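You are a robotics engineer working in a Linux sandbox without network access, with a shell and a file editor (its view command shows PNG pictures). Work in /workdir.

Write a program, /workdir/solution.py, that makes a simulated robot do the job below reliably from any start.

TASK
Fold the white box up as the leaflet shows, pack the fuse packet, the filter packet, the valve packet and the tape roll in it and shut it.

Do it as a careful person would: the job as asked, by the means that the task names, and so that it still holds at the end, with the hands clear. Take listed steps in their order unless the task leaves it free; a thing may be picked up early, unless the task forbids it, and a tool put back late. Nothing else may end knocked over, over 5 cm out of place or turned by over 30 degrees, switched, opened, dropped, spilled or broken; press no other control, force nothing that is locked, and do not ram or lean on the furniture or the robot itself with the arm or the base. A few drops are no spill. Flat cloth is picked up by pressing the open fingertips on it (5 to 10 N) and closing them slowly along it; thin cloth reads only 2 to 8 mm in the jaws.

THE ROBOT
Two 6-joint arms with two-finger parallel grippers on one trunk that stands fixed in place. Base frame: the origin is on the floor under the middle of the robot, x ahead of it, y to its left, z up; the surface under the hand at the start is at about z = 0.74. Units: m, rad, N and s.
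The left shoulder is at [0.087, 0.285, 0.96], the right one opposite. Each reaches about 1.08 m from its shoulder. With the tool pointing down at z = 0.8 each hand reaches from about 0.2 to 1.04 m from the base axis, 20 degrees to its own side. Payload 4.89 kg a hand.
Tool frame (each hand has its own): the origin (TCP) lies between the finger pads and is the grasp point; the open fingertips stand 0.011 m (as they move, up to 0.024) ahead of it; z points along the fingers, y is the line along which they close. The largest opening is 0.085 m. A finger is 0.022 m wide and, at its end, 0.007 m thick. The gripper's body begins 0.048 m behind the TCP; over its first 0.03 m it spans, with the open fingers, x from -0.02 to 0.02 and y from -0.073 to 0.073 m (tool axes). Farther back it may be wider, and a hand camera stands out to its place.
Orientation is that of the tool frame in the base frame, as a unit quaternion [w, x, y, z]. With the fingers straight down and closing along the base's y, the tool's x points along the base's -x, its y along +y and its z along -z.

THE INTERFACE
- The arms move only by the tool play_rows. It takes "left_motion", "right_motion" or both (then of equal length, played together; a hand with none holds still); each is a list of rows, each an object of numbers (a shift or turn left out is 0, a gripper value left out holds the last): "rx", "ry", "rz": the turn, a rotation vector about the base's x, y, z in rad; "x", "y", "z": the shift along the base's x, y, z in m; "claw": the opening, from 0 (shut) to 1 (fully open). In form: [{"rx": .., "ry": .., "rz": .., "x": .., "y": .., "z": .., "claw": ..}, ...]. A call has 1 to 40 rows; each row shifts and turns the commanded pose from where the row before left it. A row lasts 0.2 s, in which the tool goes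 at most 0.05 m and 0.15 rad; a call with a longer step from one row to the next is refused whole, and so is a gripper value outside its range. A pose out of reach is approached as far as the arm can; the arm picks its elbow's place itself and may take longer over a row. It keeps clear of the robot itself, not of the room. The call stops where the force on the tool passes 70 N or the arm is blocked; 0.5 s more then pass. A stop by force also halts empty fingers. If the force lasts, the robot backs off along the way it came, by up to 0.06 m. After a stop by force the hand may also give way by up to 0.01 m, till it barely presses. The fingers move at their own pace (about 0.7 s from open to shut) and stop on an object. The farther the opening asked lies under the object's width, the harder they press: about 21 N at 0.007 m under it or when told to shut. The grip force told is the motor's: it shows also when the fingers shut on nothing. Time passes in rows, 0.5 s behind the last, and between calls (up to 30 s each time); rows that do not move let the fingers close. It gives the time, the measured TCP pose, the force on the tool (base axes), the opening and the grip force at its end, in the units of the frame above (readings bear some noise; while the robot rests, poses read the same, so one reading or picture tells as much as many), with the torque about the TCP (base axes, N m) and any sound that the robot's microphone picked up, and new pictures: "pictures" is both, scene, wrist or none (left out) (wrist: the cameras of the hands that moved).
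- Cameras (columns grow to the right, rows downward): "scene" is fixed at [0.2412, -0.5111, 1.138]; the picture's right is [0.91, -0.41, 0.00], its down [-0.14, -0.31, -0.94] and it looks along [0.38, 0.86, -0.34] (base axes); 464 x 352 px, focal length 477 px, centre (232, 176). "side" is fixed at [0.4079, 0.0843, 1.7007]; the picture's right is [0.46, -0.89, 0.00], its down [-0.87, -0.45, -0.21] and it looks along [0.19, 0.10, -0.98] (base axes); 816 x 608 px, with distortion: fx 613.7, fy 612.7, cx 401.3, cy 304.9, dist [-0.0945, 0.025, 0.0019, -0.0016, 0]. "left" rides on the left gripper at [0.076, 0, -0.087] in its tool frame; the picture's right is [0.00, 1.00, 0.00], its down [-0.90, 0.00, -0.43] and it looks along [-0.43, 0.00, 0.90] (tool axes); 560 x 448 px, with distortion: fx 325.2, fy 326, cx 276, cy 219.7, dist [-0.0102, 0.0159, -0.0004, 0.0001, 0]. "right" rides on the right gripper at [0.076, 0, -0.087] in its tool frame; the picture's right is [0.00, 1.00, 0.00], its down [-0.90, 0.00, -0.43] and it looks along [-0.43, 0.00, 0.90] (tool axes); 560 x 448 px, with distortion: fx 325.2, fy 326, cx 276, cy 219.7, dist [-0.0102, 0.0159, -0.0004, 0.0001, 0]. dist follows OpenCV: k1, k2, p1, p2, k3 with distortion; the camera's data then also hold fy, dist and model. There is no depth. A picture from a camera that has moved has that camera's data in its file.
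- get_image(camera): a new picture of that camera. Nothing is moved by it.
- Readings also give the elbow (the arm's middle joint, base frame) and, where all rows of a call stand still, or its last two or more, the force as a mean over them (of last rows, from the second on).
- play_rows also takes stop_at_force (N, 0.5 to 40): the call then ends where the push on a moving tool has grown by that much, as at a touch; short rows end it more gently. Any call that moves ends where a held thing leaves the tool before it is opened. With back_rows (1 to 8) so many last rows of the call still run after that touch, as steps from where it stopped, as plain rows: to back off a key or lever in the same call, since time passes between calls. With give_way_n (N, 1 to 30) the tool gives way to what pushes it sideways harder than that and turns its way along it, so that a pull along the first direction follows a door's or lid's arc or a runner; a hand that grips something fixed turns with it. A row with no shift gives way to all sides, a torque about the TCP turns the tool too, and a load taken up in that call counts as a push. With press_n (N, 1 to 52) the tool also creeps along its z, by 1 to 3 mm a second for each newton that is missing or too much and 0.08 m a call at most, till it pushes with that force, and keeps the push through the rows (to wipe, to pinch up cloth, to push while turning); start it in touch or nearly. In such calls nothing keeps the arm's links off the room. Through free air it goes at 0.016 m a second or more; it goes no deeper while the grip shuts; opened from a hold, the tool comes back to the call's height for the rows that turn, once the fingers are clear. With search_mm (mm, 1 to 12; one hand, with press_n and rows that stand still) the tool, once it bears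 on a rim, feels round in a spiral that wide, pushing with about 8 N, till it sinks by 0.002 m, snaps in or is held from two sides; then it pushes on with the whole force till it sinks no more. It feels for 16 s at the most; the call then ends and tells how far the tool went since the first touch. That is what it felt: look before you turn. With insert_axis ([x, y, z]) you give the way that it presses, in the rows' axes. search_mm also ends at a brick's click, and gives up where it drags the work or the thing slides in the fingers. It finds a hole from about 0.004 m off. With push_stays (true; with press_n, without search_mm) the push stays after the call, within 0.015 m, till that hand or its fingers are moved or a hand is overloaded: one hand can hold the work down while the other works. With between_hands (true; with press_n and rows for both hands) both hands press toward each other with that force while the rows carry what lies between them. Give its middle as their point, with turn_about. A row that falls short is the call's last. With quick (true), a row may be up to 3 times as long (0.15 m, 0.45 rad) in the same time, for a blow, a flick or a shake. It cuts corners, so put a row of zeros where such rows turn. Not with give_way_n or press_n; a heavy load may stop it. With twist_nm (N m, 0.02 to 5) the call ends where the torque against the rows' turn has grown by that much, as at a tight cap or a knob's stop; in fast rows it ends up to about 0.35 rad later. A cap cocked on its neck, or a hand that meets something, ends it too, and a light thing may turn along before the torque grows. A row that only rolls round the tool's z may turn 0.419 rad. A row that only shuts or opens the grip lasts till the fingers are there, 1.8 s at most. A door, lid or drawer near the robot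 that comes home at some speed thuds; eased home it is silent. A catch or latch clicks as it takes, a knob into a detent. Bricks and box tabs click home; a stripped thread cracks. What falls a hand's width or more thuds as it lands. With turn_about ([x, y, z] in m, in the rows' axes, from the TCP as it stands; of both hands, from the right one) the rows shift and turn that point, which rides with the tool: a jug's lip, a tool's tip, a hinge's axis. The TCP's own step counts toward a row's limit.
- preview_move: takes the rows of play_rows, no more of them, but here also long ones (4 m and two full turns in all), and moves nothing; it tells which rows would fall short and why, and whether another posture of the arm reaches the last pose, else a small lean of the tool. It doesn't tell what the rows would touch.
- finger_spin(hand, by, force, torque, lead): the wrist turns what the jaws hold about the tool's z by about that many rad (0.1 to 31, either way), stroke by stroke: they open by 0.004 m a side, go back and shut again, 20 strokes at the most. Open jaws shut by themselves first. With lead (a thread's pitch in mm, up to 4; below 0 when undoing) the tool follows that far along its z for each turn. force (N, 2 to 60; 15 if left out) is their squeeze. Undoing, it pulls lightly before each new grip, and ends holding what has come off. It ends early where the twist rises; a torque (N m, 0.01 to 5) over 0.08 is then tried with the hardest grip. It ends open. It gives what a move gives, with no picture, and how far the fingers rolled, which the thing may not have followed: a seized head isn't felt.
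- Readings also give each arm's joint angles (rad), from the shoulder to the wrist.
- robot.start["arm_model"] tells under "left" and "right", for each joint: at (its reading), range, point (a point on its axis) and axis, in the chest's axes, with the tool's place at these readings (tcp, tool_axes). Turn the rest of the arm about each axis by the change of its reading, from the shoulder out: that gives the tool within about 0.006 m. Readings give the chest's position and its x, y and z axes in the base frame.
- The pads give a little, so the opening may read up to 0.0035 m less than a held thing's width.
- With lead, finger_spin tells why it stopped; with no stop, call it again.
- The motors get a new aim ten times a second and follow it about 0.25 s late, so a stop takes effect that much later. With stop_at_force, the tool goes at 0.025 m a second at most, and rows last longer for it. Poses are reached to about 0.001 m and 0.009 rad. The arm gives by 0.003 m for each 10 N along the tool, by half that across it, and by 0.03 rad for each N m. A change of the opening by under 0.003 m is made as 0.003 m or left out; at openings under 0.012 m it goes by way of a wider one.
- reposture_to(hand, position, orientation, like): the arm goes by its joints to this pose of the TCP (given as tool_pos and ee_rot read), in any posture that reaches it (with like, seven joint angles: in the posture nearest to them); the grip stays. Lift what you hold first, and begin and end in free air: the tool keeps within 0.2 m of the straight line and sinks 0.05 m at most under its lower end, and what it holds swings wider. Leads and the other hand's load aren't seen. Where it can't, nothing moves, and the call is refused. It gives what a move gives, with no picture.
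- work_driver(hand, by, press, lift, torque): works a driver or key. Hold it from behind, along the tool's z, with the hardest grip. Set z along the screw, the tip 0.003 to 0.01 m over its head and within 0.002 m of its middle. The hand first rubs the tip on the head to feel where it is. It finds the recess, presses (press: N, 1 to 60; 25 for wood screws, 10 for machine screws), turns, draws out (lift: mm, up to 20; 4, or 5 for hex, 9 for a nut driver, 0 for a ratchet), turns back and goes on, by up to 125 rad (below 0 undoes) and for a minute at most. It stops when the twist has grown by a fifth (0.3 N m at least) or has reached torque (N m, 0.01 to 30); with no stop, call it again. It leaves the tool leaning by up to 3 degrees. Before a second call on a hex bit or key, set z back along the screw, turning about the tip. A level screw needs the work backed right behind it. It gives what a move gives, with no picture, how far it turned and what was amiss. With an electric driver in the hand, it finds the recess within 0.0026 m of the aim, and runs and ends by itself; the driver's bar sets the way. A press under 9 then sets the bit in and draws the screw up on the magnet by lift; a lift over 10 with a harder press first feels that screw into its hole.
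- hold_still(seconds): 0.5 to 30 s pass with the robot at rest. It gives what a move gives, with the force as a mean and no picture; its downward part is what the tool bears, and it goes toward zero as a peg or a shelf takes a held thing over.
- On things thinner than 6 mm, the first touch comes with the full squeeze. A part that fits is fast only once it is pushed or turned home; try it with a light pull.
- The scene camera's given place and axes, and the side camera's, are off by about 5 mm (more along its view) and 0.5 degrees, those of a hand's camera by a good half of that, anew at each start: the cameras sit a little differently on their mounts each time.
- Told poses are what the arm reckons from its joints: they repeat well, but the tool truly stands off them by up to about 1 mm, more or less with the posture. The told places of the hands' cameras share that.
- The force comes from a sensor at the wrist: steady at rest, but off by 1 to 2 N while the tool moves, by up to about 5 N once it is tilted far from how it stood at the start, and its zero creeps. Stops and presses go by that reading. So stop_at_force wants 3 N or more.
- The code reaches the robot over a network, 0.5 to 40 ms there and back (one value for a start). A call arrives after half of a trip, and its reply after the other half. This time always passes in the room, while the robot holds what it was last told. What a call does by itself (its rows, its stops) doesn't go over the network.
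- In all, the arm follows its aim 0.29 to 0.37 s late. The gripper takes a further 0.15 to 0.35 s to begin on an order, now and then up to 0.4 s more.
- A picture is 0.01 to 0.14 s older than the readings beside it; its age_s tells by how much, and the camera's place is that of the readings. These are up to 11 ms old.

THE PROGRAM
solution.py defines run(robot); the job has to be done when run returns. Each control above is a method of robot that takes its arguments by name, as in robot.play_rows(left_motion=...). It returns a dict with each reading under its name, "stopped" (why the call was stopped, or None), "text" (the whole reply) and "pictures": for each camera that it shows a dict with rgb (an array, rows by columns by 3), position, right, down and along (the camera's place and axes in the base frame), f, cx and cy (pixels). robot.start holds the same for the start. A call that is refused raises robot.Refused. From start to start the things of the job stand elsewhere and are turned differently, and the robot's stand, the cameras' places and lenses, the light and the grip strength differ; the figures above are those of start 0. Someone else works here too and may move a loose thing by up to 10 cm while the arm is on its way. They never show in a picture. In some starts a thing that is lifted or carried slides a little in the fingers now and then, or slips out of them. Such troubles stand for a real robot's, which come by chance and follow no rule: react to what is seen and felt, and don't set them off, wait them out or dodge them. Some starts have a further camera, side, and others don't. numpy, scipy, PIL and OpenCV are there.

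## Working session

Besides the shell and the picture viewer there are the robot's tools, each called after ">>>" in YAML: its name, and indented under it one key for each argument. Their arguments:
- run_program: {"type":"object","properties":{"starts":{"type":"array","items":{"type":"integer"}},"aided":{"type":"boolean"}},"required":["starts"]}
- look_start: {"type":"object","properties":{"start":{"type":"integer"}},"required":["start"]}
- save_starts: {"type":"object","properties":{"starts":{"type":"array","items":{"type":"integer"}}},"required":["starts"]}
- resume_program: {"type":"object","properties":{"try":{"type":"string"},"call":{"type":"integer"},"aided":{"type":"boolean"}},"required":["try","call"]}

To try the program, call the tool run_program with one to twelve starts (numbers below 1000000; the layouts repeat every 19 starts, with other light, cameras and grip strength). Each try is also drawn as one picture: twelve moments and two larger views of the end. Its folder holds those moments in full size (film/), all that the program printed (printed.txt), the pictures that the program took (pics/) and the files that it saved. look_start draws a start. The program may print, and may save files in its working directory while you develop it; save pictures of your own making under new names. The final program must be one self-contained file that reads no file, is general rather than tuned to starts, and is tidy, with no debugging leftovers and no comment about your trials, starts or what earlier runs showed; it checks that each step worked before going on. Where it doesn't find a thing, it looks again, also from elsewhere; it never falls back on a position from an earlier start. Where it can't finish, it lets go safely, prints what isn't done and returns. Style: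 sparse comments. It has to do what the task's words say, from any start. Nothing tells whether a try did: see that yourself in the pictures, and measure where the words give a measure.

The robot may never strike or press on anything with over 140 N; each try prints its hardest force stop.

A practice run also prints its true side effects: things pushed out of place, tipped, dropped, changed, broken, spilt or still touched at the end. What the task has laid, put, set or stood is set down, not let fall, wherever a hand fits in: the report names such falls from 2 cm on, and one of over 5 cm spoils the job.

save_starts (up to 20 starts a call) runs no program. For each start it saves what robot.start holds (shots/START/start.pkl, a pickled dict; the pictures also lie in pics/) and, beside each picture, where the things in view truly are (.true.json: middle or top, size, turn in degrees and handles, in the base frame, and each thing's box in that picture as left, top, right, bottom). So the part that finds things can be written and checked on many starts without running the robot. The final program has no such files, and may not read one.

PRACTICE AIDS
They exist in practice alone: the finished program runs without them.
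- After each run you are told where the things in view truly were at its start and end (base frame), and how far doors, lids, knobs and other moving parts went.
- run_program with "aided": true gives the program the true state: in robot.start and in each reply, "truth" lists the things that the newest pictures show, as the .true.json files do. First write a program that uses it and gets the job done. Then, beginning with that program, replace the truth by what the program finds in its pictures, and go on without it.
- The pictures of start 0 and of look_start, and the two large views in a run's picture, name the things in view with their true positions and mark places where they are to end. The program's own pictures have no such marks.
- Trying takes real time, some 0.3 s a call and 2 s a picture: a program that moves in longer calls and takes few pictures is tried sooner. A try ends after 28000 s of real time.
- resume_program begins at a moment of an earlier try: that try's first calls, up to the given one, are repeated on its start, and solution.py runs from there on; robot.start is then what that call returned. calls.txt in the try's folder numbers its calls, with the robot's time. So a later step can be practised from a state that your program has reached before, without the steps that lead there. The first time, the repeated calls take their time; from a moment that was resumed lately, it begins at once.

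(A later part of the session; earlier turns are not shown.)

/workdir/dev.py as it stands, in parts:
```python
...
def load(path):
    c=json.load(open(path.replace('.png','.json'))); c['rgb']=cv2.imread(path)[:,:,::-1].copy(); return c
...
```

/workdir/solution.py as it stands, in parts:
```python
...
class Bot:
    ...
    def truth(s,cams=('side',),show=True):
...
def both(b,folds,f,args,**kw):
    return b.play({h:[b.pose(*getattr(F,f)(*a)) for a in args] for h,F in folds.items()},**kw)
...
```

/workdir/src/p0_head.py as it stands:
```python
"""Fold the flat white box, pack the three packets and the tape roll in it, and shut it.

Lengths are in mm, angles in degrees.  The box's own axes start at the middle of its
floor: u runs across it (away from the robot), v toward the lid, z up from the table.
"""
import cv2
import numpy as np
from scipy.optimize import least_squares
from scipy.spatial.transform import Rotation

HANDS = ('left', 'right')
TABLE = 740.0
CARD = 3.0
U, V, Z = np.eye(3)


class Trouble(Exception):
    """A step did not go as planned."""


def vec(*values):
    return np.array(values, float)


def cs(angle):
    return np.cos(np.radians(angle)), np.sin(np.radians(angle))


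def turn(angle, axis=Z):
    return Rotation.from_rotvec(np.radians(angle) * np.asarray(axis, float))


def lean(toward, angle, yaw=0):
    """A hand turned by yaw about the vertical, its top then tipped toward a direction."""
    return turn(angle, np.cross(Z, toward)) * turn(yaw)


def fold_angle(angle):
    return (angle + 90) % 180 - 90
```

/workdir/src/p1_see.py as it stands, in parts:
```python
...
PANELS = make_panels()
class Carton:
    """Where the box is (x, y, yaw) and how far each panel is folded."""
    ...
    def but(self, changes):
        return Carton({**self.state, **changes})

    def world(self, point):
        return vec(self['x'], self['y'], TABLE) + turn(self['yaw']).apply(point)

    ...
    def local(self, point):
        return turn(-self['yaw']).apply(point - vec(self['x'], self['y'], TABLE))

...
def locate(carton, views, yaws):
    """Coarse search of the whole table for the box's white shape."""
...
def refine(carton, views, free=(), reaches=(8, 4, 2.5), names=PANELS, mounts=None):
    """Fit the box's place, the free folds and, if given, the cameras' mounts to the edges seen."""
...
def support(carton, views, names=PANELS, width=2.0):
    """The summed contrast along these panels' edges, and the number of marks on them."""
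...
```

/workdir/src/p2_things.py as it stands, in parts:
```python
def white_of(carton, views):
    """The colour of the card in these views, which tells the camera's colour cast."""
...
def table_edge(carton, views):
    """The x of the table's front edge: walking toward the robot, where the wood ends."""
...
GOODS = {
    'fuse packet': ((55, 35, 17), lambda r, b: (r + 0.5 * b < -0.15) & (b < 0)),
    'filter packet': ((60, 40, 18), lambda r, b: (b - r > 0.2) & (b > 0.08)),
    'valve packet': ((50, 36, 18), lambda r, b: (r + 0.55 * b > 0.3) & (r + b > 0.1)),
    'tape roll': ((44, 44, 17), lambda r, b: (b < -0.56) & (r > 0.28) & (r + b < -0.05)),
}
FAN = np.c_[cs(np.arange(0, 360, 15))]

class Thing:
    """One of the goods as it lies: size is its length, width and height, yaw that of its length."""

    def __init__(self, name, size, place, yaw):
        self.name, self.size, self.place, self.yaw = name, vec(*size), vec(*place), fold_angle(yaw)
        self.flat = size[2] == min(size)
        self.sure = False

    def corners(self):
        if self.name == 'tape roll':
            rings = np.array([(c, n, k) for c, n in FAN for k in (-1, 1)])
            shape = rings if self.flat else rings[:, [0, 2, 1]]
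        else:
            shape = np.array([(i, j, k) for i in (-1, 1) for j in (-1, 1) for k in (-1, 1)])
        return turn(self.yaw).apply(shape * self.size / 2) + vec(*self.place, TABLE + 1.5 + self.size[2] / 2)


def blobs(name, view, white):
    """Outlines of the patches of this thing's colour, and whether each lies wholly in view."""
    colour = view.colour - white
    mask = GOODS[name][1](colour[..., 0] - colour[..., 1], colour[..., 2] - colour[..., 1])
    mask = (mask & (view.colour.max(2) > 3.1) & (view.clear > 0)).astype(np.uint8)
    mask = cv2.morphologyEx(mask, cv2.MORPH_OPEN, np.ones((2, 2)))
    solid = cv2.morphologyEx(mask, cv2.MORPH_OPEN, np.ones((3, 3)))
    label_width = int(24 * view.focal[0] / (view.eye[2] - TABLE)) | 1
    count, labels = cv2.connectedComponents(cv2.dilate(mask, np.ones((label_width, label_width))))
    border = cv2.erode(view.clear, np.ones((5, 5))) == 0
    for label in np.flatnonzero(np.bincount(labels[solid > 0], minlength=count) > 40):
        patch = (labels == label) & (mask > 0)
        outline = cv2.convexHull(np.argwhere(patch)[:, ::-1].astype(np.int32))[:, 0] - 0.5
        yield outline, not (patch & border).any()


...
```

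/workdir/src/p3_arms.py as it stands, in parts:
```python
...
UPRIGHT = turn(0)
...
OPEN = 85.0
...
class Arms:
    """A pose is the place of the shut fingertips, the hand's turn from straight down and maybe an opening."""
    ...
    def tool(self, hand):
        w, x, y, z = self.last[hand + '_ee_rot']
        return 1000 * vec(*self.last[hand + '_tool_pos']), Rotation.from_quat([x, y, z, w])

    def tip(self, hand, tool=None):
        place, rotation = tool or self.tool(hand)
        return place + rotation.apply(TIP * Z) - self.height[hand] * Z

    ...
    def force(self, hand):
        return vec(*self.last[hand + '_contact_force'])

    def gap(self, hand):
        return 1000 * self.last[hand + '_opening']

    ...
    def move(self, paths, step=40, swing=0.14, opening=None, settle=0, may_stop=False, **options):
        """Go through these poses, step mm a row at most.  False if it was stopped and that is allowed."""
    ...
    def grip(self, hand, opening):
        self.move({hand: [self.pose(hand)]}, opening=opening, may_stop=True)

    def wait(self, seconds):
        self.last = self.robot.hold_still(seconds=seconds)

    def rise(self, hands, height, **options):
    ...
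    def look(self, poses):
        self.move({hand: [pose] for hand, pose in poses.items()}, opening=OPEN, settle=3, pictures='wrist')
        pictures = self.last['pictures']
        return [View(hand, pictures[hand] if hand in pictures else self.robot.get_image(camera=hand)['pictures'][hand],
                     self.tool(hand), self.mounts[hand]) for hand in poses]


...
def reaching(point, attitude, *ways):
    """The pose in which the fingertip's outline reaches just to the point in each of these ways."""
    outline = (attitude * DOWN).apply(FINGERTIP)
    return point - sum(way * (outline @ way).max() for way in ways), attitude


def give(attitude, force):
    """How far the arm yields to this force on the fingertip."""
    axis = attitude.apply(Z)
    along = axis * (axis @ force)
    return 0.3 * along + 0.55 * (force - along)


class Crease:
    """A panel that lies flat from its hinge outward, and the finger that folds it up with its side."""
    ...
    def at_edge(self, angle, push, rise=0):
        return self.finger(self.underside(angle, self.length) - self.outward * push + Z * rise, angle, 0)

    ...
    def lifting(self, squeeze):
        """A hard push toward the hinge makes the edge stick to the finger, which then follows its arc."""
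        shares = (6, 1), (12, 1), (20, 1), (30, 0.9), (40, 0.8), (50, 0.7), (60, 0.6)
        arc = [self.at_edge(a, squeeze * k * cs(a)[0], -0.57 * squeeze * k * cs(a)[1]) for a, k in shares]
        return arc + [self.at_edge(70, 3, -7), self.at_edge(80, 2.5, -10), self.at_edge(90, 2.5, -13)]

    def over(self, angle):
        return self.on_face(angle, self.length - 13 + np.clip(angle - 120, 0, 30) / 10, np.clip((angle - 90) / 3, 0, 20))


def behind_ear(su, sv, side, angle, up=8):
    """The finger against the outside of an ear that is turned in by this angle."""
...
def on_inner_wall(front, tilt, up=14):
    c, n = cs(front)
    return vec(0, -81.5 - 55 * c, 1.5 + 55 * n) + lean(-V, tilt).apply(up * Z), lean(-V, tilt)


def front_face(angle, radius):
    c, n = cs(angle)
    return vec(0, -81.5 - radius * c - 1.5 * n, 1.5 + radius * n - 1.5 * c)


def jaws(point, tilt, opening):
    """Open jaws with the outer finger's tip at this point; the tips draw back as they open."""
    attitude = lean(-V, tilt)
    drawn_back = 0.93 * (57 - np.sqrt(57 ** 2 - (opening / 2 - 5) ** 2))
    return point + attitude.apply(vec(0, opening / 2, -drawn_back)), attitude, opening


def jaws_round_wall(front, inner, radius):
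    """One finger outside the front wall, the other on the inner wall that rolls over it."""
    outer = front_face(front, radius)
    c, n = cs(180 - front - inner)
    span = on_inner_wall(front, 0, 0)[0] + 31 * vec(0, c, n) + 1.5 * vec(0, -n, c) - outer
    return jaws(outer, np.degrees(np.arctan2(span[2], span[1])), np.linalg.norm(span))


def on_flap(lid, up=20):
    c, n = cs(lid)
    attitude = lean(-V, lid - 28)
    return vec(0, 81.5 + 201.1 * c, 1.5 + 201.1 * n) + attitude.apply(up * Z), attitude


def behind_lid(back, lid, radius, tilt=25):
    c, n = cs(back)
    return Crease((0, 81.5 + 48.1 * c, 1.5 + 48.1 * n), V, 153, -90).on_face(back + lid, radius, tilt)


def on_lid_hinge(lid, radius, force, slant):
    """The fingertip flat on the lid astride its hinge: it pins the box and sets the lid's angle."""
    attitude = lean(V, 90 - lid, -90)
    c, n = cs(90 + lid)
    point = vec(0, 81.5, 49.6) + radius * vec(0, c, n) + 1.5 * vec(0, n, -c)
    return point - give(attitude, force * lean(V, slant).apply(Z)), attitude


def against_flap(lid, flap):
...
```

View /workdir/v/m.jpg

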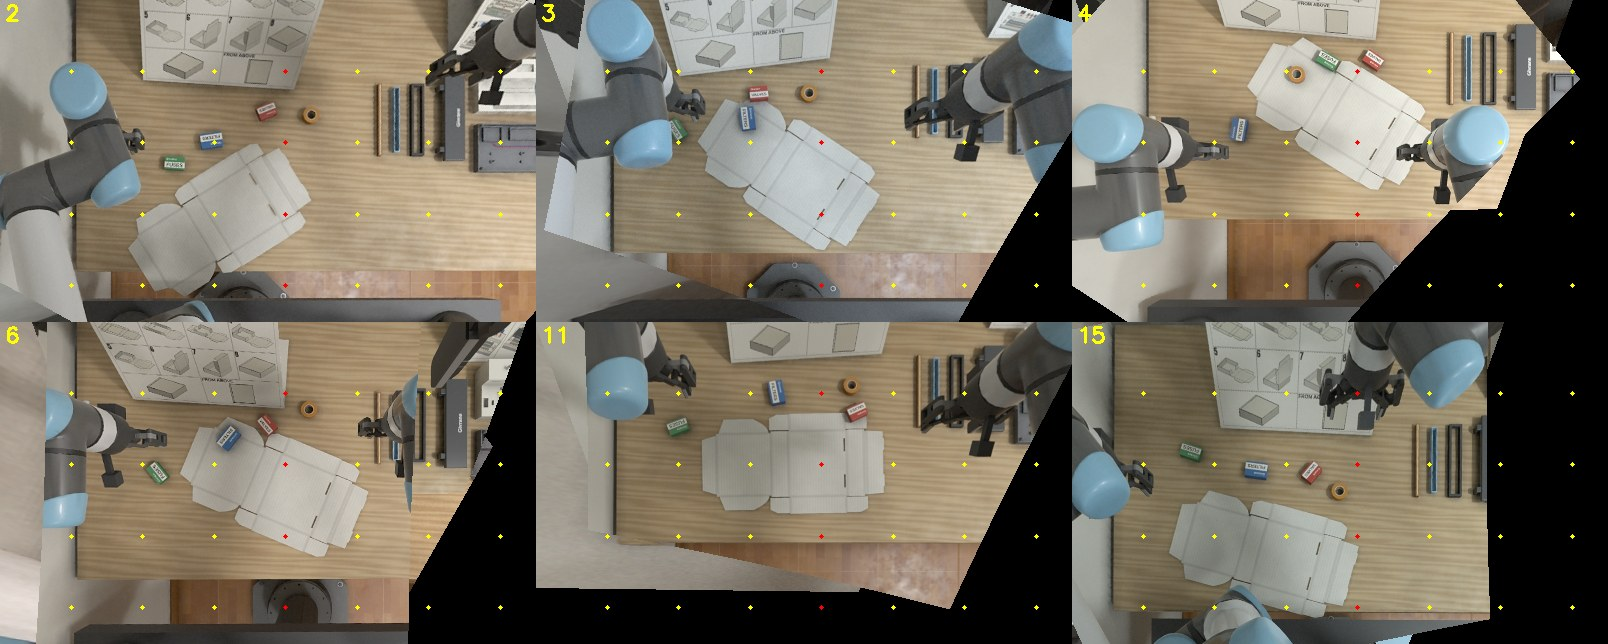

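```bash
cd /workdir && python3 - <<'E'
import json,glob
for s in range(19):
    th={t['name']:t for g in glob.glob(f'shots/{s}/pics/*.true.json') for t in json.load(open(g))['things']}
    if 'box leaflet' in th: print(s,th['box leaflet'])
th={t['name']:t for g in glob.glob(f'shots/6/pics/*.true.json') for t in json.load(open(g))['things']}
print([k for k in th])
E
head -12 runs/044_start9/calls.txt; cat runs/044_start9/printed.txt | head -20
```

```text
5 {'name': 'box leaflet', 'centre': [0.771, 0.068, 0.873], 'size': [0.42, 0.193, 0.265], 'yaw': -87.0, 'tilt': 0, 'foot_top_z': [0.74, 1.005], 'box': [-15, 262, 179, 420]}
6 {'name': 'box leaflet', 'centre': [0.874, 0.206, 0.873], 'size': [0.42, 0.193, 0.265], 'yaw': -94.0, 'tilt': 0, 'foot_top_z': [0.74, 1.005], 'box': [-16, 255, 416, 453]}
15 {'name': 'box leaflet', 'centre': [0.784, 0.171, 0.873], 'size': [0.42, 0.193, 0.265], 'yaw': -93.0, 'tilt': 0, 'foot_top_z': [0.74, 1.005], 'box': [-16, 342, 186, 453]}
16 {'name': 'box leaflet', 'centre': [0.837, 0.169, 0.873], 'size': [0.42, 0.193, 0.265], 'yaw': -98.0, 'tilt': 0, 'foot_top_z': [0.74, 1.005], 'box': [-16, 234, 250, 453]}
['white box', 'fuse packet', 'white box inside', 'filter packet', 'valve packet', 'tape roll', 'white box lid flap', 'heater bar', 'drip tray', 'white box lid', 'white box right front ear', 'white box left lid wing', 'box leaflet', 'oblong gasket', 'white box right lid wing', 'white box right side']
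1 1.7 s play_rows
2 3.4 s play_rows
3 5.0 s play_rows
4 7.4 s play_rows
5 9.1 s play_rows
6 10.3 s play_rows
7 11.2 s play_rows
8 12.0 s play_rows
9 12.9 s play_rows
10 13.7 s play_rows
11 19.3 s play_rows
12 19.3 s get_image
3          t=10.3 L tip[ -0.5 200.    2.9] F[-1.2 -0.2  0.7] o0.0 R tip[  0.2 -50.5   2.6] F[-0.5 -0.2  0.4] o0.0
2          t=11.2 L tip[ -0.5 200.    2.8] F[-1.3 -0.4  3.4] o0.0 R tip[  0.2 -50.5   2.5] F[-0.  -0.1  2.7] o0.0
1          t=12.0 L tip[ -0.5 200.    2.7] F[-1.7 -0.8  6.2] o0.0 R tip[  0.2 -50.5   2.4] F[-0.1 -0.9  5.4] o0.0
0          t=12.9 L tip[ -0.5 200.    2.6] F[-2.6 -1.3  8.7] o0.0 R tip[  0.2 -50.5   2.4] F[-0.  -0.9  5.2] o0.0
-1         t=13.7 L tip[ -0.5 200.    2.6] F[-3.2 -1.3 11.2] o0.0 R tip[  0.2 -50.5   2.4] F[-0.4 -1.6  7.1] o0.0
dragged    t=19.3 L tip[  1.5 201.5   2.7] F[ 1.7  5.7 10.8] o0.0 R tip[ -0.  -48.3   2.4] F[-2.   4.1  9.2] o0.0
   box (array([-16.,  55.,   2.]), -14.0, 0) {'left lid wing': 0.5, 'right lid wing': 0.6}
   box (array([-16.,  54.,   2.]), -14.0, 0) {'left lid wing': 0.5, 'lid flap': 0.6, 'right lid wing': 0.6}
```

View /workdir/shots/4/pics/000_scene.png

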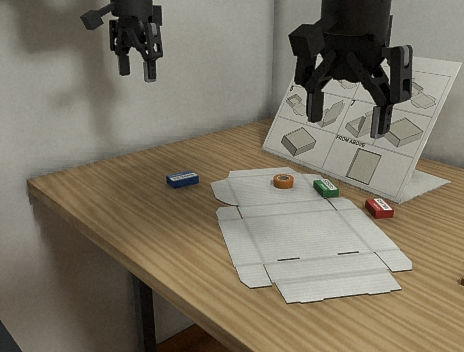

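```bash
cd /workdir && cat > src/p4_job.py <<'E'
# ---------------------------------------------------------------- the job

ASIDE = {'left': (vec(450, 330, TABLE + 330), UPRIGHT), 'right': (vec(450, -620, TABLE + 360), UPRIGHT)}
SLOTS = {'fuse packet': (-33, 35), 'filter packet': (33, 35), 'valve packet': (-33, -28), 'tape roll': (33, -28)}
SIDES, WINGS = ('far side', 'near side'), ('far wing', 'near wing')
EARS = ('far front ear', 'near front ear', 'far back ear', 'near back ear')
RISEN = (-10, 130)

# Who folds which panel, and where and how the other hand pins the card meanwhile.
CREASES = {
    'far side': ('left', Crease((91.5, 0, 1.5), U, 47.8, 0, V), (0, -45), lean(-V, 30)),
    'near side': ('right', Crease((-91.5, 0, 1.5), -U, 47.8, 0, -V), (0, 50), lean(V, 30)),
    'far wing': ('left', Crease((87, 217, 1.5), U, 40, 0, V), (0, 170), lean(-V, 25)),
    'near wing': ('right', Crease((-87, 217, 1.5), -U, 40, 0, -V), (0, 265), lean(V, 30)),
    'inner': ('right', Crease((0, -135, 1.5), -V, 46.7, 90), (0, 15), lean(V, 30)),
    'flap': ('left', Crease((0, 282.6, 1.5), V, 40.5, -90), (0, 175), lean(-V, 25)),
}


def other(hand):
    return HANDS[hand == 'left']


class Job:
    def __init__(self, robot):
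        self.arms = Arms(robot)
        self.carton = Carton().but({'x': 500, 'y': 100})
        self.edge, self.whites, self.things = 0, {}, {}

    # ------------------------------------------------------------ common moves

    def go(self, paths, step=40, **options):
        return self.arms.move({hand: [self.carton.pose(*pose) for pose in path] for hand, path in paths.items()},
                              step, **options)

    def hover(self, poses, height=90, opening=0):
        self.go({hand: [(vec(*point[:2], height), attitude)] for hand, (point, attitude) in poses.items()},
                opening=opening)

    def hold(self, hand, spot, attitude, force):
        """Pin the card with a fingertip that hovers above the spot."""
        touch = reaching(vec(*spot, CARD), attitude, -Z)[0]
        self.go({hand: [(touch + 4 * Z, attitude)]}, 14)
        free = self.arms.force(hand)
        point = touch - give(attitude, force * Z)
        self.go({hand: [(point, attitude)]}, 4)
        missing = force * Z - turn(-self.carton['yaw']).apply(self.arms.force(hand) - free)
        self.go({hand: [(point - give(attitude, missing), attitude)]}, 4)

    def inspect(self, ranges=None, height=200):
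        """Clear the hands and measure the box's place and these folds."""
        self.arms.rise(HANDS, height - 100, step=25)
        for shift in (0, 50, -50):
            views = self.arms.look({'left': self.carton.pose(vec(shift, 255, height), turn(-90)),
                                    'right': self.carton.pose(vec(shift, -100, height), turn(90))})
            self.carton = measure(self.carton, views, ranges or {})
            total, count = support(self.carton, views)
            if total > max(0.4 * count, 40):
                return
        raise Trouble('the box does not look as it should')

    def until(self, done, action, ranges=None, tries=3, height=200):
        """Do the action and look, as often as it takes for the box to be as wanted."""
        for _ in range(tries):
            if done():
                return
            try:
                action()
            except Trouble as trouble:
                print('Interrupted:', trouble)
                self.let_go()
            self.inspect(ranges, height)
        if not done():
            raise Trouble('it did not take after several tries')

    def let_go(self):
        for hand in HANDS:
            if self.arms.last[hand + '_grasp_force'] > 5 and self.arms.gap(hand) > 1.5:
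                self.arms.grip(hand, min(self.arms.gap(hand) + 22, OPEN))
        self.arms.rise(HANDS, 100, step=12, may_stop=True)

    # ------------------------------------------------------------ looking round

    def sweep(self, x):
        return self.arms.look({'left': (vec(x, 300, TABLE + 330), UPRIGHT), 'right': (vec(x, -20, TABLE + 330), UPRIGHT)})

    def survey(self):
        arms = self.arms
        arms.rise(HANDS, 330)
        views = self.sweep(600) + arms.look({'left': (vec(360, 250, TABLE + 330), lean(U, 22)),
                                             'right': (vec(360, -150, TABLE + 330), lean(U, 22))})
        self.carton = refine(locate(self.carton, views, np.arange(-70, 71, 3)), views)
        views += self.look_over_blank(90)
        self.carton = refine(locate(self.carton, views[-2:], np.arange(-70, 71, 3)), views, mounts=arms.mounts)
        total, count = support(self.carton, views)
        if total < max(0.4 * count, 100):
            raise Trouble('the flat box is not to be seen')
        self.whites = {hand: white_of(self.carton, [view for view in views if view.hand == hand]) for hand in HANDS}
        self.edge = table_edge(self.carton, views[2:4])
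        self.things = {name: find_thing(name, views, self.whites, self.edge) for name in GOODS}
        for name in GOODS:
            if self.things[name] is None:
                self.search(name)

    def look_over_blank(self, yaw):
        x, y, _ = self.carton.world(70 * V)
        x, y = np.clip(x, 400, 680), np.clip(y, 0, 220)
        return self.arms.look({'left': (vec(x, y + 170, TABLE + 230), turn(-yaw)),
                               'right': (vec(x, y - 170, TABLE + 230), turn(yaw))})

    def search(self, name):
        self.arms.rise(HANDS, 330)
        for x, y in ((0, 0), (0, -300), (200, 0), (200, -300), (350, 0), (100, 100), (100, -450)):
            x = np.clip(self.edge + 100 + x, 380, 720)
            views = self.arms.look({'left': (vec(x, y + 300, TABLE + 330), UPRIGHT),
                                    'right': (vec(x, y - 20, TABLE + 330), UPRIGHT)})
            self.things[name] = find_thing(name, views, self.whites, self.edge)
            if self.things[name]:
                return
        raise Trouble(f'the {name} is not to be found')

    # ------------------------------------------------------------ handling the goods

    def grasp(self, thing):
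        """The best way to take a thing: its room, the hand's yaw and the width in the jaws."""
        obstacles = [each.outline() for each in self.things.values() if each and each.name != thing.name]
        if self.carton['front'] > 45:
            obstacles.append(self.carton.world(rectangle(180, 150))[:, :2])
        points = np.vstack(obstacles) - thing.place
        if thing.name == 'tape roll':
            ways = [(yaw, thing.size[1], abs(yaw) / 60) for yaw in range(-60, 91, 30)]
        else:
            ways = [(thing.yaw, thing.size[1], 0), (fold_angle(thing.yaw + 90), thing.size[0], 6)]
        rated = []
        for yaw, width, dislike in ways:
            offsets = np.abs(points @ turn(yaw).as_matrix()[:2, :2]) - [11, width / 2 + 16]
            rated.append((min(offsets.max(1).min(), 8) - dislike, yaw, width))
        return max(rated)

    def sight(self, name, hand):
        """Hover over a thing and look closely.  True if it lies flat right under the hand."""
        thing = self.things[name]
        views = self.arms.look({hand: (vec(*thing.place, TABLE + 100), turn(self.grasp(thing)[1]))})
        seen = find_thing(name, views, self.whites, self.edge)
        if seen is None:
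            self.search(name)
            return False
        self.things[name] = seen
        if np.linalg.norm(seen.place - thing.place) > 25:
            return False
        if not seen.flat:
            self.topple(seen, hand)
        return seen.flat

    def topple(self, thing, hand):
        attitude = turn(thing.yaw)
        way = attitude.apply(V)
        start = vec(*thing.place, TABLE + thing.size[2] - 7) - way * (thing.size[1] / 2 + 18)
        self.arms.move({hand: [(start + 50 * Z, attitude)]}, opening=0, settle=3)
        self.arms.move({hand: [(start, attitude), (start + 36 * way, attitude)]}, 5, may_stop=True, stop_at_force=10)
        self.arms.rise([hand], 100)

    def take(self, name, hand):
        """Grip the thing and return how far the hand is turned against its length."""
        thing, arms = self.things[name], self.arms
        _, yaw, width = self.grasp(thing)
        point, attitude = vec(*thing.place, TABLE + 3.5), turn(yaw)
        arms.move({hand: [(point + 65 * Z, attitude)]}, opening=min(width + 18, OPEN))
        arms.move({hand: [(point + 22 * Z, attitude)]}, 15)
        arms.move({hand: [(point, attitude)]}, 5, may_stop=True, stop_at_force=8)
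        if arms.tip(hand)[2] > TABLE + 12:
            raise Trouble(f'the fingers met something beside the {name}')
        arms.grip(hand, 0)
        if abs(arms.gap(hand) - width) > 6:
            raise Trouble(f'the grip missed the {name}')
        return 0 if name == 'tape roll' else fold_angle(yaw - thing.yaw)

    def set_down(self, name, hand, route, point, yaw, twist):
        """Carry the held thing along the route, a list of points, and let go of it at the last point."""
        arms, thing = self.arms, self.things[name]
        width, attitude = arms.gap(hand), turn(yaw + twist)
        arms.rise([hand], route[0][2] - TABLE, step=15)
        arms.move({hand: [(place, attitude) for place in route]}, 30)
        if abs(arms.gap(hand) - width) > 5:
            raise Trouble(f'the {name} slipped')
        arms.move({hand: [(point + 22 * Z, attitude)]}, 15)
        arms.move({hand: [(point, attitude)]}, 5, may_stop=True, stop_at_force=10)
        arms.grip(hand, width + 10)
        self.things[name] = Thing(name, thing.size, point[:2], yaw)
        arms.rise([hand], 100, step=25)

    def reach_for(self, name):
        """The hand that reaches the thing best; the other one makes way."""
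        x, y = self.things[name].place
        hand = 'right' if y < 0 or np.hypot(x - 60, y + 420) < 780 else 'left'
        if np.linalg.norm(self.arms.pose(other(hand))[0] - ASIDE[other(hand)][0]) > 5:
            self.arms.rise(HANDS, 200)
            self.arms.move({other(hand): [ASIDE[other(hand)]]}, 50)
        return hand

    def fetch(self, name, deliver):
        """Take the thing and deliver it, looking for it anew whenever it is lost."""
        for _ in range(8):
            hand = self.reach_for(name)
            try:
                if self.sight(name, hand) and deliver(name, hand, self.take(name, hand)):
                    return
            except Trouble as trouble:
                print('Interrupted:', trouble)
                if self.things[name] is None:
                    raise
                self.things[name].place = self.arms.tip(hand)[:2]
                self.let_go()
        raise Trouble(f'the {name} could not be moved')

    def parking(self, name):
        row, column = divmod(list(GOODS).index(name), 2)
        return vec(max(360, self.edge + 70) + 80 * column, -345 + 75 * row, TABLE + 3.5)

    def park(self, name, hand, twist):
        spot = self.parking(name)
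        corner = vec(spot[0] + 30, np.clip(self.things[name].place[1], -150, 100), TABLE + 32)
        self.set_down(name, hand, [corner, spot + 28 * Z], spot, 0, twist)
        return True

    def clear_goods(self):
        waiting = list(GOODS)
        while waiting:
            name = max(waiting, key=lambda each: self.grasp(self.things[each])[0] - self.things[each].place[1] / 1000)
            self.fetch(name, self.park)
            waiting.remove(name)

    # ------------------------------------------------------------ laying the blank straight

    def square_blank(self):
        arms = self.arms
        arms.rise(HANDS, 230)
        arms.move({'left': [ASIDE['left']]}, 50)
        goal = vec(max(390, self.edge + 150), 20, 0)
        for _ in range(5):
            views = self.look_over_blank(90)
            self.carton = refine(locate(self.carton, views, np.arange(-70, 71, 3)), views)
            if np.abs(vec(*(self.carton[k] for k in ('x', 'y', 'yaw'))) - goal).max() < 6:
                break
            self.shift_blank(goal)
        else:
            raise Trouble('the blank would not be moved')
        views += self.look_over_blank(0) + self.look_over_blank(-90)
        self.carton = refine(self.carton, views, mounts=arms.mounts)
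        self.feel_heights()
        self.inspect()

    def shift_blank(self, goal):
        """Squeeze the blank lightly between its two end edges and slide it."""
        ends = {}
        for hand, v, out in (('left', 323.4, V), ('right', -181.7, -V)):
            u = np.clip((520 - self.carton.world(v * V)[0]) / 2, -55, 55) if hand == 'left' else 0
            x, y, _ = self.carton.world(vec(u, v, 0))
            wrist = turn(-self.carton['yaw']).apply(vec(max(390 - x, 0), min(420 - y, 0), 0))
            wrist -= out * max(wrist @ out, 0)
            span = np.linalg.norm(wrist) + 1e-9
            attitude = lean(wrist / span, np.degrees(np.arctan2(span, 266)), -90 * out[1])
            ends[hand] = *reaching(vec(u, v, 0), attitude, -Z, -out), out

        def poses(gap, height):
            return {hand: [(point + gap * out + height * Z, attitude)] for hand, (point, attitude, out) in ends.items()}

        self.go(poses(12, 90), opening=0)
        self.go(poses(12, 8), 14)
        self.go(poses(12, 0), 3)
        self.go(poses(-3.5, 0), 4)
        start = vec(*(self.carton[k] for k in ('x', 'y', 'yaw')))
        stages = [self.carton.but(dict(zip(('x', 'y', 'yaw'), place))) for place in np.linspace(start, goal, 9)[1:]]
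        self.arms.move({hand: [stage.pose(*path[0]) for stage in stages] for hand, path in poses(-3.5, 0).items()}, 10)
        self.carton = stages[-1]
        self.go(poses(10, 2), 4)
        self.arms.rise(HANDS, 60, step=25)

    def feel_heights(self):
        """Touch the card with each fingertip to learn how high it really stands."""
        arms = self.arms
        poses = {'left': (vec(0, 200, 0), UPRIGHT), 'right': (vec(0, -50, 0), UPRIGHT)}
        self.hover(poses)
        self.go({hand: [(point + 10 * Z, attitude)] for hand, (point, attitude) in poses.items()}, 14)
        for hand, (point, attitude) in poses.items():
            if self.go({hand: [(point - 6 * Z, attitude)]}, 1, may_stop=True, stop_at_force=4):
                raise Trouble('the table is not where it seems')
            arms.height[hand] += arms.tip(hand)[2] - TABLE - CARD + 0.2
            self.go({hand: [(point + 10 * Z, attitude)]})

    # ------------------------------------------------------------ folding

    def fold(self, names, top, dwell=0.0):
        """Fold flat panels to the angle top: a pair against each other, a single one against a pinning finger."""
        creases = {CREASES[name][0]: CREASES[name][1] for name in names}
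        starts = {hand: crease.at_edge(0, -8) for hand, crease in creases.items()}
        worker, _, spot, attitude = CREASES[names[0]]
        if len(names) == 1:
            self.hover({**starts, other(worker): (vec(*spot), attitude)})
            self.hold(other(worker), spot, attitude, 47)
        else:
            self.hover(starts)

        def trace(path, step):
            self.go({hand: path(crease) for hand, crease in creases.items()}, step)

        squeeze = 10 + 2 * len(names)
        trace(lambda c: [c.at_edge(0, -8, 8)], 14)
        trace(lambda c: [c.at_edge(0, -8, -0.7)], 3)
        trace(lambda c: [c.at_edge(0, squeeze, -0.7)] + c.lifting(squeeze), 4)
        trace(lambda c: [c.over(angle) for angle in np.linspace(100, top, 1 + int(top - 93) // 8)], 3)
        if dwell:
            self.arms.wait(dwell)
        trace(lambda c: [c.over(angle) for angle in np.linspace(top, 90, 5)]
              + [c.at_edge(90, -12, -10), c.at_edge(45, -12, -5)], 10)

    def fold_pair(self, pair, top, least):
        def again():
            behind = [name for name in pair if self.carton[name] < least]
            alike = abs(self.carton[pair[0]] - self.carton[pair[1]]) < 15
            self.fold(pair if alike else behind[:1], top, dwell=6)

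        ranges = dict.fromkeys(pair, RISEN)
        ranges.update({ear: (-60, 30) for ear in EARS if PANELS[ear].parent in pair})
        self.until(lambda: min(self.carton[name] for name in pair) >= least, again, ranges, tries=5)

    def fold_sides(self):
        self.fold_pair(SIDES, 170, 83)

    def fold_ears(self):
        for end, sv, worker, top, dwell, least in (('front', -1, 'right', 155, 1, 68), ('back', 1, 'left', 160, 5, 86)):
            ears = {f'far {end} ear': 1, f'near {end} ear': -1}

            def push():
                spot, attitude = (0, -48 * sv), lean(-sv * V, 30)
                for count, name in enumerate(name for name in ears if self.carton[name] < least):
                    side = np.clip(self.carton[PANELS[name].parent] - 5, 78, 90)
                    first = min(self.carton[name] - 20, 45)

                    def finger(angle, up=8):
                        return behind_ear(ears[name], sv, side, angle, up)

                    if count == 0:
                        self.hover({worker: finger(first, 70), other(worker): (vec(*spot), attitude)})
                        self.hold(other(worker), spot, attitude, 22)
                    self.go({worker: [finger(first, 85), finger(first, 55)]})
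                    self.go({worker: [finger(angle) for angle in np.linspace(first, top, 15)]}, 12)
                    self.arms.wait(dwell)
                    self.go({worker: [finger(angle) for angle in np.linspace(top, 50, 6)]
                             + [finger(50, 55), finger(50, 85)]}, 20)

            self.until(lambda: min(self.carton[name] for name in ears) >= least, push,
                       {**dict.fromkeys(SIDES, (60, 105)), **dict.fromkeys(ears, (-60, 120))})

    def fold_inner_wall(self):
        self.until(lambda: self.carton['inner'] >= 70, lambda: self.fold(['inner'], 165, dwell=1), {'inner': RISEN})

    def lock_front_wall(self):
        def locked():
            return abs(self.carton['front'] - 90) < 8 and self.clicks >= 2

        def roll():
            self.clicks = 0
            self.wrap_front_wall()
            self.press_tabs_home()

        self.clicks = 0
        self.until(locked, roll, {'front': (0, 100)})

    def wrap_front_wall(self):
        """Raise the front wall and roll the inner wall over it by shutting the jaws round both."""
        spot, attitude = (0, 25), lean(V, 35)
        self.go({'left': [(vec(*spot, 90), attitude)], 'right': [on_inner_wall(0, 8, 90)]}, opening=0)
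        self.hold('left', spot, attitude, 30)
        if self.carton['front'] < 18:
            self.go({'right': [on_inner_wall(0, 8, 70)]}, opening=38, settle=3)
            self.go({'right': [on_inner_wall(0, 8)]}, 14)
            self.arms.grip('right', 0)
            self.go({'right': [on_inner_wall(*at) for at in ((10, 2), (20, -3), (30, -8), (40, -12), (50, -16), (60, -20))]}, 4)
            self.go({'right': [on_inner_wall(45, -17), on_inner_wall(25, -12)]}, 6)
            self.arms.grip('right', OPEN)
            self.go({'right': [on_inner_wall(25, -12, 40)]})
        else:
            self.go({'right': [jaws(vec(0, -160, 110), 10, OPEN)]})
        self.go({'right': [jaws(vec(0, v, z), tilt, OPEN) for v, z, tilt in ((-150, 40, 20), (-135, 20, 45), (-122, 8, 45))]}, 20)
        points = [vec(0, -115, 10), vec(0, -111, 17)] + [front_face(angle, 36) for angle in (45, 66, 82)]
        self.go({'right': [jaws(point, 55, OPEN) for point in points]}, 4)
        closing = [jaws(front_face(82, 36), 55, 48)]
        closing += [jaws_round_wall(*at) for at in ((82, 85, 35), (82, 105, 34), (82, 130, 32), (85, 150, 28))]
        for pose in closing + [jaws(vec(0, -84, 24), 0, 14), jaws(vec(0, -82.5, 20), 0, 0)]:
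            if not any(self.go({'right': [pose]}, 4, swing=0.06, may_stop=True) for _ in range(3)):
                raise Trouble('the inner wall jams')
        self.go({'right': [(vec(0, -78, 12), UPRIGHT)]}, 4)
        self.carton = self.carton.but({'front': 90, 'rim': 78, 'inner': 101})

    def press_tabs_home(self):
        """With the double wall pinched, press on its top till the tabs click, then draw the box aside by it."""
        arms = self.arms
        arms.rise(['left'], 90, step=20)
        attitude = lean(turn(20).apply(U), 38)

        def finger(height):
            return reaching(vec(60, -77, height), attitude, -Z)

        self.go({'left': [finger(90), finger(58)]}, 25)
        before, free = arms.clicks, arms.force('left')[2]
        for height in range(48, 28, -3):
            self.go({'left': [finger(height)]}, 2)
            if arms.force('left')[2] - free > 45 or arms.clicks - before >= 2:
                break
        self.clicks = arms.clicks - before
        self.go({'left': [finger(90), (vec(60, 120, 120), UPRIGHT)]}, 25)
        if self.clicks >= 2:
            self.carton = self.carton.but({'y': -50, 'yaw': 0})
            self.go({'right': [(vec(0, -78, 13), UPRIGHT)]}, 12)
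        arms.grip('right', 34)

    def crease_lid(self):
        self.fold_pair(WINGS, 178, 88)
        self.until(lambda: self.carton['flap'] >= 40, lambda: self.fold(['flap'], 108), {'flap': RISEN})

    def raise_back_wall(self):
        def push():
            spot, attitude = (0, 15), lean(-V, 20, 90)
            self.go({'right': [(vec(*spot, 100), attitude)], 'left': [(vec(0, 330, 200), turn(-45))]}, opening=0)
            self.hold('right', spot, attitude, 20)
            if self.carton['back'] < 8:
                self.go({'left': [on_flap(0, 70)]}, opening=34)
                self.go({'left': [on_flap(0)]}, 14)
                self.arms.grip('left', 0)
                self.go({'left': [on_flap(angle) for angle in (10, 20, 30, 45, 58, 40, 22)]}, 12)
                self.arms.grip('left', 42)
                self.go({'left': [on_flap(22, 70), (vec(0, 330, 150), turn(-45))]})
            point, attitude = behind_lid(11, 5, 140)
            self.go({'left': [(point + vec(0, 50, 60), attitude), (point + 45 * V, attitude)]}, 25, opening=0)
            self.go({'left': [behind_lid(*at) for at in ((12, 5, 135), (22, 14, 135), (35, 20, 130), (52, 24, 125),
                                                         (66, 24, 90), (80, 22, 45), (90, 18, 20), (93, 16, 18))]}, 15)
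            self.arms.wait(4)
            point, attitude = behind_lid(40, 6, 120)
            self.go({'left': [behind_lid(75, 16, 40), behind_lid(60, 14, 80), (point, attitude),
                              (point + 70 * V, attitude)]}, 15)
            self.arms.rise(['left'], 240)

        self.until(lambda: self.carton['back'] >= 30, push, {'back': (0, 96), 'lid': (-10, 40)}, height=260)

    # ------------------------------------------------------------ packing and shutting

    def stow(self, name, hand, twist):
        if abs(twist) > 45:
            return not self.park(name, hand, twist)
        u, v = SLOTS[name]
        route = [vec(u, -135, 32), vec(u, -135, 64), vec(u, v, 64)]
        if self.carton.local(self.arms.tip(hand))[1] > -135:
            route = route[2:]
        self.set_down(name, hand, list(self.carton.world(route)), self.carton.world(vec(u, v, CARD + 3.5)),
                      self.carton['yaw'] + 90, twist)
        return True

    def is_packed(self, name):
        thing = self.things[name]
        u, v, _ = self.carton.local(thing.corners()).T
        return thing.flat and np.abs(u).max() < 76 and -62 < v.min() and v.max() < 74

    def pack(self):
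        for _ in range(4):
            for name in GOODS:
                if not self.is_packed(name):
                    self.fetch(name, self.stow)
            views = self.arms.look({'right': self.carton.pose(vec(0, 0, 170), turn(90))})
            for name in GOODS:
                self.things[name] = find_thing(name, views, self.whites, self.edge)
                if self.things[name] is None:
                    self.search(name)
            if all(map(self.is_packed, GOODS)):
                return self.inspect({'back': (0, 96), 'lid': (-10, 40)}, height=260)
        raise Trouble('not everything lies in the box')

    def shut(self):
        def is_shut():
            return self.carton['back'] >= 80 and self.carton['back'] + self.carton['lid'] >= 174

        self.until(is_shut, self.tuck_lid, {'back': (20, 96), 'lid': (-10, 100)}, height=260)

    def tuck_lid(self):
        """The left hand brings the lid over and pins the box, the right one guides the flap in."""
        slant = lean(-V, 42, 90)
        wall = reaching(vec(0, -70.9, 51), slant, -Z)[0]
        back, lid = min(self.carton['back'], 60), min(self.carton['lid'], 12)
        point, attitude = behind_lid(back, lid, 130)
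        self.go({'right': [(wall + 40 * Z, slant)], 'left': [(vec(0, point[1] + 70, 240), attitude)]}, opening=0)
        self.go({'right': [(wall + 4 * Z, slant)], 'left': [(point + 70 * V, attitude)]}, 25)
        self.go({'right': [(wall - 10 * Z, slant)]}, 3)
        self.go({'left': [behind_lid(*at) for at in ((back, lid, 130), (65, 12, 130), (85, 18, 115), (90, 30, 90),
                                                     (90, 45, 70), (90, 54, 55, 34))]}, 15)
        self.go({'left': [on_lid_hinge(55, *at) for at in ((35, 5, 35), (18, 8, 25), (7, 14, 18), (7, 42, 14))]}, 5)
        point, attitude = against_flap(68, 50)
        self.go({'right': [(wall + 3 * Z, slant)]}, 4)
        self.go({'right': [(vec(0, -140, 70), attitude)]})
        self.go({'left': [on_lid_hinge(68, 7, 42, 8)]}, 5, swing=0.05)
        self.go({'right': [(vec(0, -140, point[2] + 10), attitude), (point + vec(0, -6, 8), attitude)]}, 20)
        for lid, flap in ((68, 50), (68, 70), (68, 90), (69, 106), (73, 108), (77, 107), (80, 104)):
            self.go({'right': [against_flap(lid, flap)], 'left': [on_lid_hinge(lid, 7, 42, 6)]}, 4)
        self.go({'right': [(against_flap(80, 104)[0] + vec(0, -25, 5), attitude)]}, 6)
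        self.go({'right': [(vec(0, -95, 105), attitude), (vec(0, -50, 100), attitude)]})
        self.go({'right': [(vec(0, -50, z), attitude) for z in (80, 62)],
                 'left': [on_lid_hinge(lid, 7, 42, 4) for lid in (82, 88)]}, 4)
        self.go({'right': [(vec(0, -50, 53), attitude)]}, 3)
        self.arms.wait(5)
        self.go({'left': [on_lid_hinge(90, 6, -20, 0)]}, 4)
        self.go({'right': [(vec(0, -50, 70), attitude)]}, 3)
        self.go({'left': [(vec(0, 170, 160), turn(-90))], 'right': [(vec(0, -200, 160), attitude)]})
        self.arms.wait(4)


STEPS = (
    ('finding the box and the goods', Job.survey),
    ('putting the goods aside', Job.clear_goods),
    ('laying the blank straight', Job.square_blank),
    ('folding the sides up', Job.fold_sides),
    ('folding the ears in', Job.fold_ears),
    ('creasing the inner wall', Job.fold_inner_wall),
    ('rolling the front wall over and locking it', Job.lock_front_wall),
    ('creasing the wings and the flap', Job.crease_lid),
    ('raising the back wall', Job.raise_back_wall),
    ('packing the goods', Job.pack),
    ('shutting the lid', Job.shut),
)


def run(robot):
    job = Job(robot)
    for index, (_, step) in enumerate(STEPS):
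        try:
            step(job)
        except (Trouble, robot.Refused) as trouble:
            job.let_go()
            print(f'Stopped: {trouble}.  Not done:', '; '.join(name for name, _ in STEPS[index:]))
            return
    print('The box is folded, packed and shut.')
E
python3 - <<'E'
import re
p='/workdir/src/p2_things.py'; s=open(p).read()
s=s.replace('''class Thing:
''','''def rectangle(length, width):
    """Points all round a rectangle that lies on the table."""
    ring = np.c_[cs(np.arange(0, 360, 3))]
    return np.c_[ring / np.abs(ring).max(1, keepdims=True) * [length / 2, width / 2], np.zeros(len(ring))]


class Thing:
''')
s=s.replace('''

def blobs(''','''
    def outline(self):
        if self.name == 'tape roll' and self.flat:
            return self.place + FAN * self.size[0] / 2
        return self.place + turn(self.yaw).apply(rectangle(*self.size[:2]))[:, :2]


def blobs(''')
open(p,'w').write(s)
p='/workdir/src/p3_arms.py'; s=open(p).read()
s=s.replace('''        pictures = self.last['pictures']
''','''        pictures = self.last['pictures']
        self.aim.update({hand: self.tool(hand) for hand in poses})
''')
open(p,'w').write(s)
E
cat > src/dev_hook.py <<'E'


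# ---- DEV HOOK
import json, time
np.set_printoptions(precision=1, suppress=True, linewidth=200)
TN = {'front': 'front wall', 'rim': 'wall top', 'inner': 'inner wall', 'back': 'back wall', 'lid': 'lid', 'flap': 'lid flap'}
for _w, _t in (('far', 'right'), ('near', 'left')):
    TN.update({f'{_w} side': f'{_t} side', f'{_w} front ear': f'{_t} front ear', f'{_w} back ear': f'{_t} back ear', f'{_w} wing': f'{_t} lid wing'})
def short(n): return ''.join(w[0] for w in n.split()) if ' ' in n else n[:3]
class Proxy:
    def __init__(s, robot, n):
        s.r, s.n, s.start, s.Refused, s.truth, s.log = robot, n, robot.start, robot.Refused, {}, open('moves.txt', 'w')
    def __getattr__(s, name):
        def call(**kw):
            out = getattr(s.r, name)(**kw); s.n += 1
            if out.get('truth'): s.truth = {t['name']: t for t in out['truth']}
            extra = [l for l in out['text'].split('\n') if l and not l.startswith(('left_', 'right_', 'clock', 'chest', 'left joints', 'right joints', 'stops so far', 'picture', 'left:', 'right:'))]
            if (extra and not kw.get('stop_at_force') and 'pictures' not in kw and name != 'get_image') or any('heard' in l for l in extra): print(f'  [{s.n}]', ' | '.join(extra)[:160])
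            if 'left_tool_pos' in out and JOB:
                j = JOB[0]; t = []
                for h in HANDS:
                    w, x, y, z = out[h + '_ee_rot']
                    t.append(f"{h[0].upper()}{j.carton.local(j.arms.tip(h, (1000 * vec(*out[h + '_tool_pos']), Rotation.from_quat([x, y, z, w]))))} F{vec(*out[h + '_contact_force'])} o{out[h + '_opening'] * 1000:.1f}")
                import inspect as I
                st = [f.function for f in I.stack(0) if f.function not in ('call', 'move', 'go', '<genexpr>', 'trace', 'run', '<module>', '<lambda>', 'until')][:2]
                print(s.n, out['clock'], *st, *t, *extra, file=s.log, flush=True)
            return out
        return call
JOB = []
def report(job, names):
    c, tr = job.carton, job.arms.robot.truth
    b = tr.get('white box')
    s = f"({c['x']:.1f},{c['y']:.1f},{c['yaw']:.1f})" + (f" true({b['centre'][0]*1000:.0f},{b['centre'][1]*1000:.0f},{b['yaw']:.0f})" if b else '')
    for n in TN:
        t = tr.get('white box ' + TN[n])
        if n in names or (t and abs(t['now'] - c[n]) > 6): s += f" {short(n)}={c[n]:.0f}" + (f"/{t['now']:.0f}" if t else '')
    return s
_measure = measure
def measure(expected, views, ranges):
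    t0 = time.process_time(); c = _measure(expected, views, ranges); JOB[0].carton = c
    tot, cnt = support(c, views)
    print(f'  see[{JOB[0].arms.robot.n}]', report(JOB[0], ranges), f'sup {tot/max(cnt,1):.2f}x{cnt}')
    json.dump({'expected': expected.state, 'ranges': ranges, 'got': c.state, 'mounts': {h: list(m) for h, m in JOB[0].arms.mounts.items()}, 'truth': JOB[0].arms.robot.truth}, open(f'see{JOB[0].arms.robot.n}.json', 'w'))
    return c
_find = find_thing
def find_thing(name, views, whites, edge):
    t = _find(name, views, whites, edge); tr = JOB[0].arms.robot.truth.get(name)
    bad = t is None or not t.sure or not t.flat or (tr and np.abs(t.place - 1000 * vec(*tr['centre'][:2])).max() > 4)
    if bad and len(views) < 3: print(f'  {short(name)}{name[1]}[{JOB[0].arms.robot.n}]', t and (t.place, round(t.yaw), t.flat, t.sure), tr and (tr['centre'], tr['yaw'], tr['tilt']))
    return t
def dump(job):
    a = job.arms
    return dict(carton=job.carton.state, edge=float(job.edge), whites={h: list(map(float, w)) for h, w in job.whites.items()},
                things={n: t and [list(t.size), list(t.place), float(t.yaw)] for n, t in job.things.items()}, height=a.height,
                mounts={h: list(m) for h, m in a.mounts.items()})
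def load(job, d):
    job.carton, job.edge, job.whites = Carton(d['carton']), d['edge'], {h: vec(*w) for h, w in d['whites'].items()}
    job.things = {n: t and Thing(n, *t) for n, t in d['things'].items()}
    job.arms.height = d['height']; job.arms.mounts = {h: vec(*m) for h, m in d['mounts'].items()}
def run(robot):
    p = Proxy(robot, RESUME['call'] if RESUME else 0)
    if 'left_tool_pos' not in p.start: p.start = p.hold_still(seconds=0.5)
    job = Job(p); JOB.append(job); saved = {}
    if RESUME: load(job, RESUME['state'])
    for index, (name, step) in enumerate(STEPS):
        if index < (RESUME['step'] if RESUME else 0): continue
        saved[index] = dict(step=index, call=p.n, state=dump(job)); json.dump(saved, open('steps.json', 'w'))
        if index > LAST: return
        print(f"#{index} {step.__name__} [{p.n}] t={job.arms.last['clock']:.0f}")
        try:
            step(job)
            if index in (0, 2): print('  ', report(job, ()), 'edge', job.edge, {h[0]: round(v, 1) for h, v in job.arms.height.items()})
        except (Trouble, robot.Refused) as trouble:
            job.let_go(); print('STOPPED', trouble); return
    print('DONE', job.arms.last['clock'])
E
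cat > mk2.sh <<'E'
#!/bin/bash
# mk2.sh            -> final
# mk2.sh dev LAST [RUNDIRPREFIX STEP]
cd /workdir; cat src/p0_head.py src/p1_see.py src/p2_things.py src/p3_arms.py src/p4_job.py > solution.py
if [ "$1" = dev ]; then
  cat src/dev_hook.py >> solution.py
  python3 - "$@" >> solution.py <<'P'
import sys,json,glob
a=sys.argv[1:]
print('LAST =',a[1] if len(a)>1 else 99)
if len(a)>2:
    d=sorted(glob.glob(f'runs/{a[2]}*'))[0]; r=json.load(open(d+'/steps.json'))[a[3]]
    print('RESUME =',repr(r)); sys.stderr.write(f"{d} call {r['call']}\n")
else: print('RESUME = None')
P
  [ -n "$EXTRA" ] && cat $EXTRA >> solution.py
fi
python3 -m py_compile solution.py
E
chmod +x mk2.sh; ./mk2.sh dev 3; python3 -c "import pyflakes" 
```

```text
Traceback (most recent call last):
  File "<string>", line 1, in <module>
    import pyflakes
ModuleNotFoundError: No module named 'pyflakes'
```

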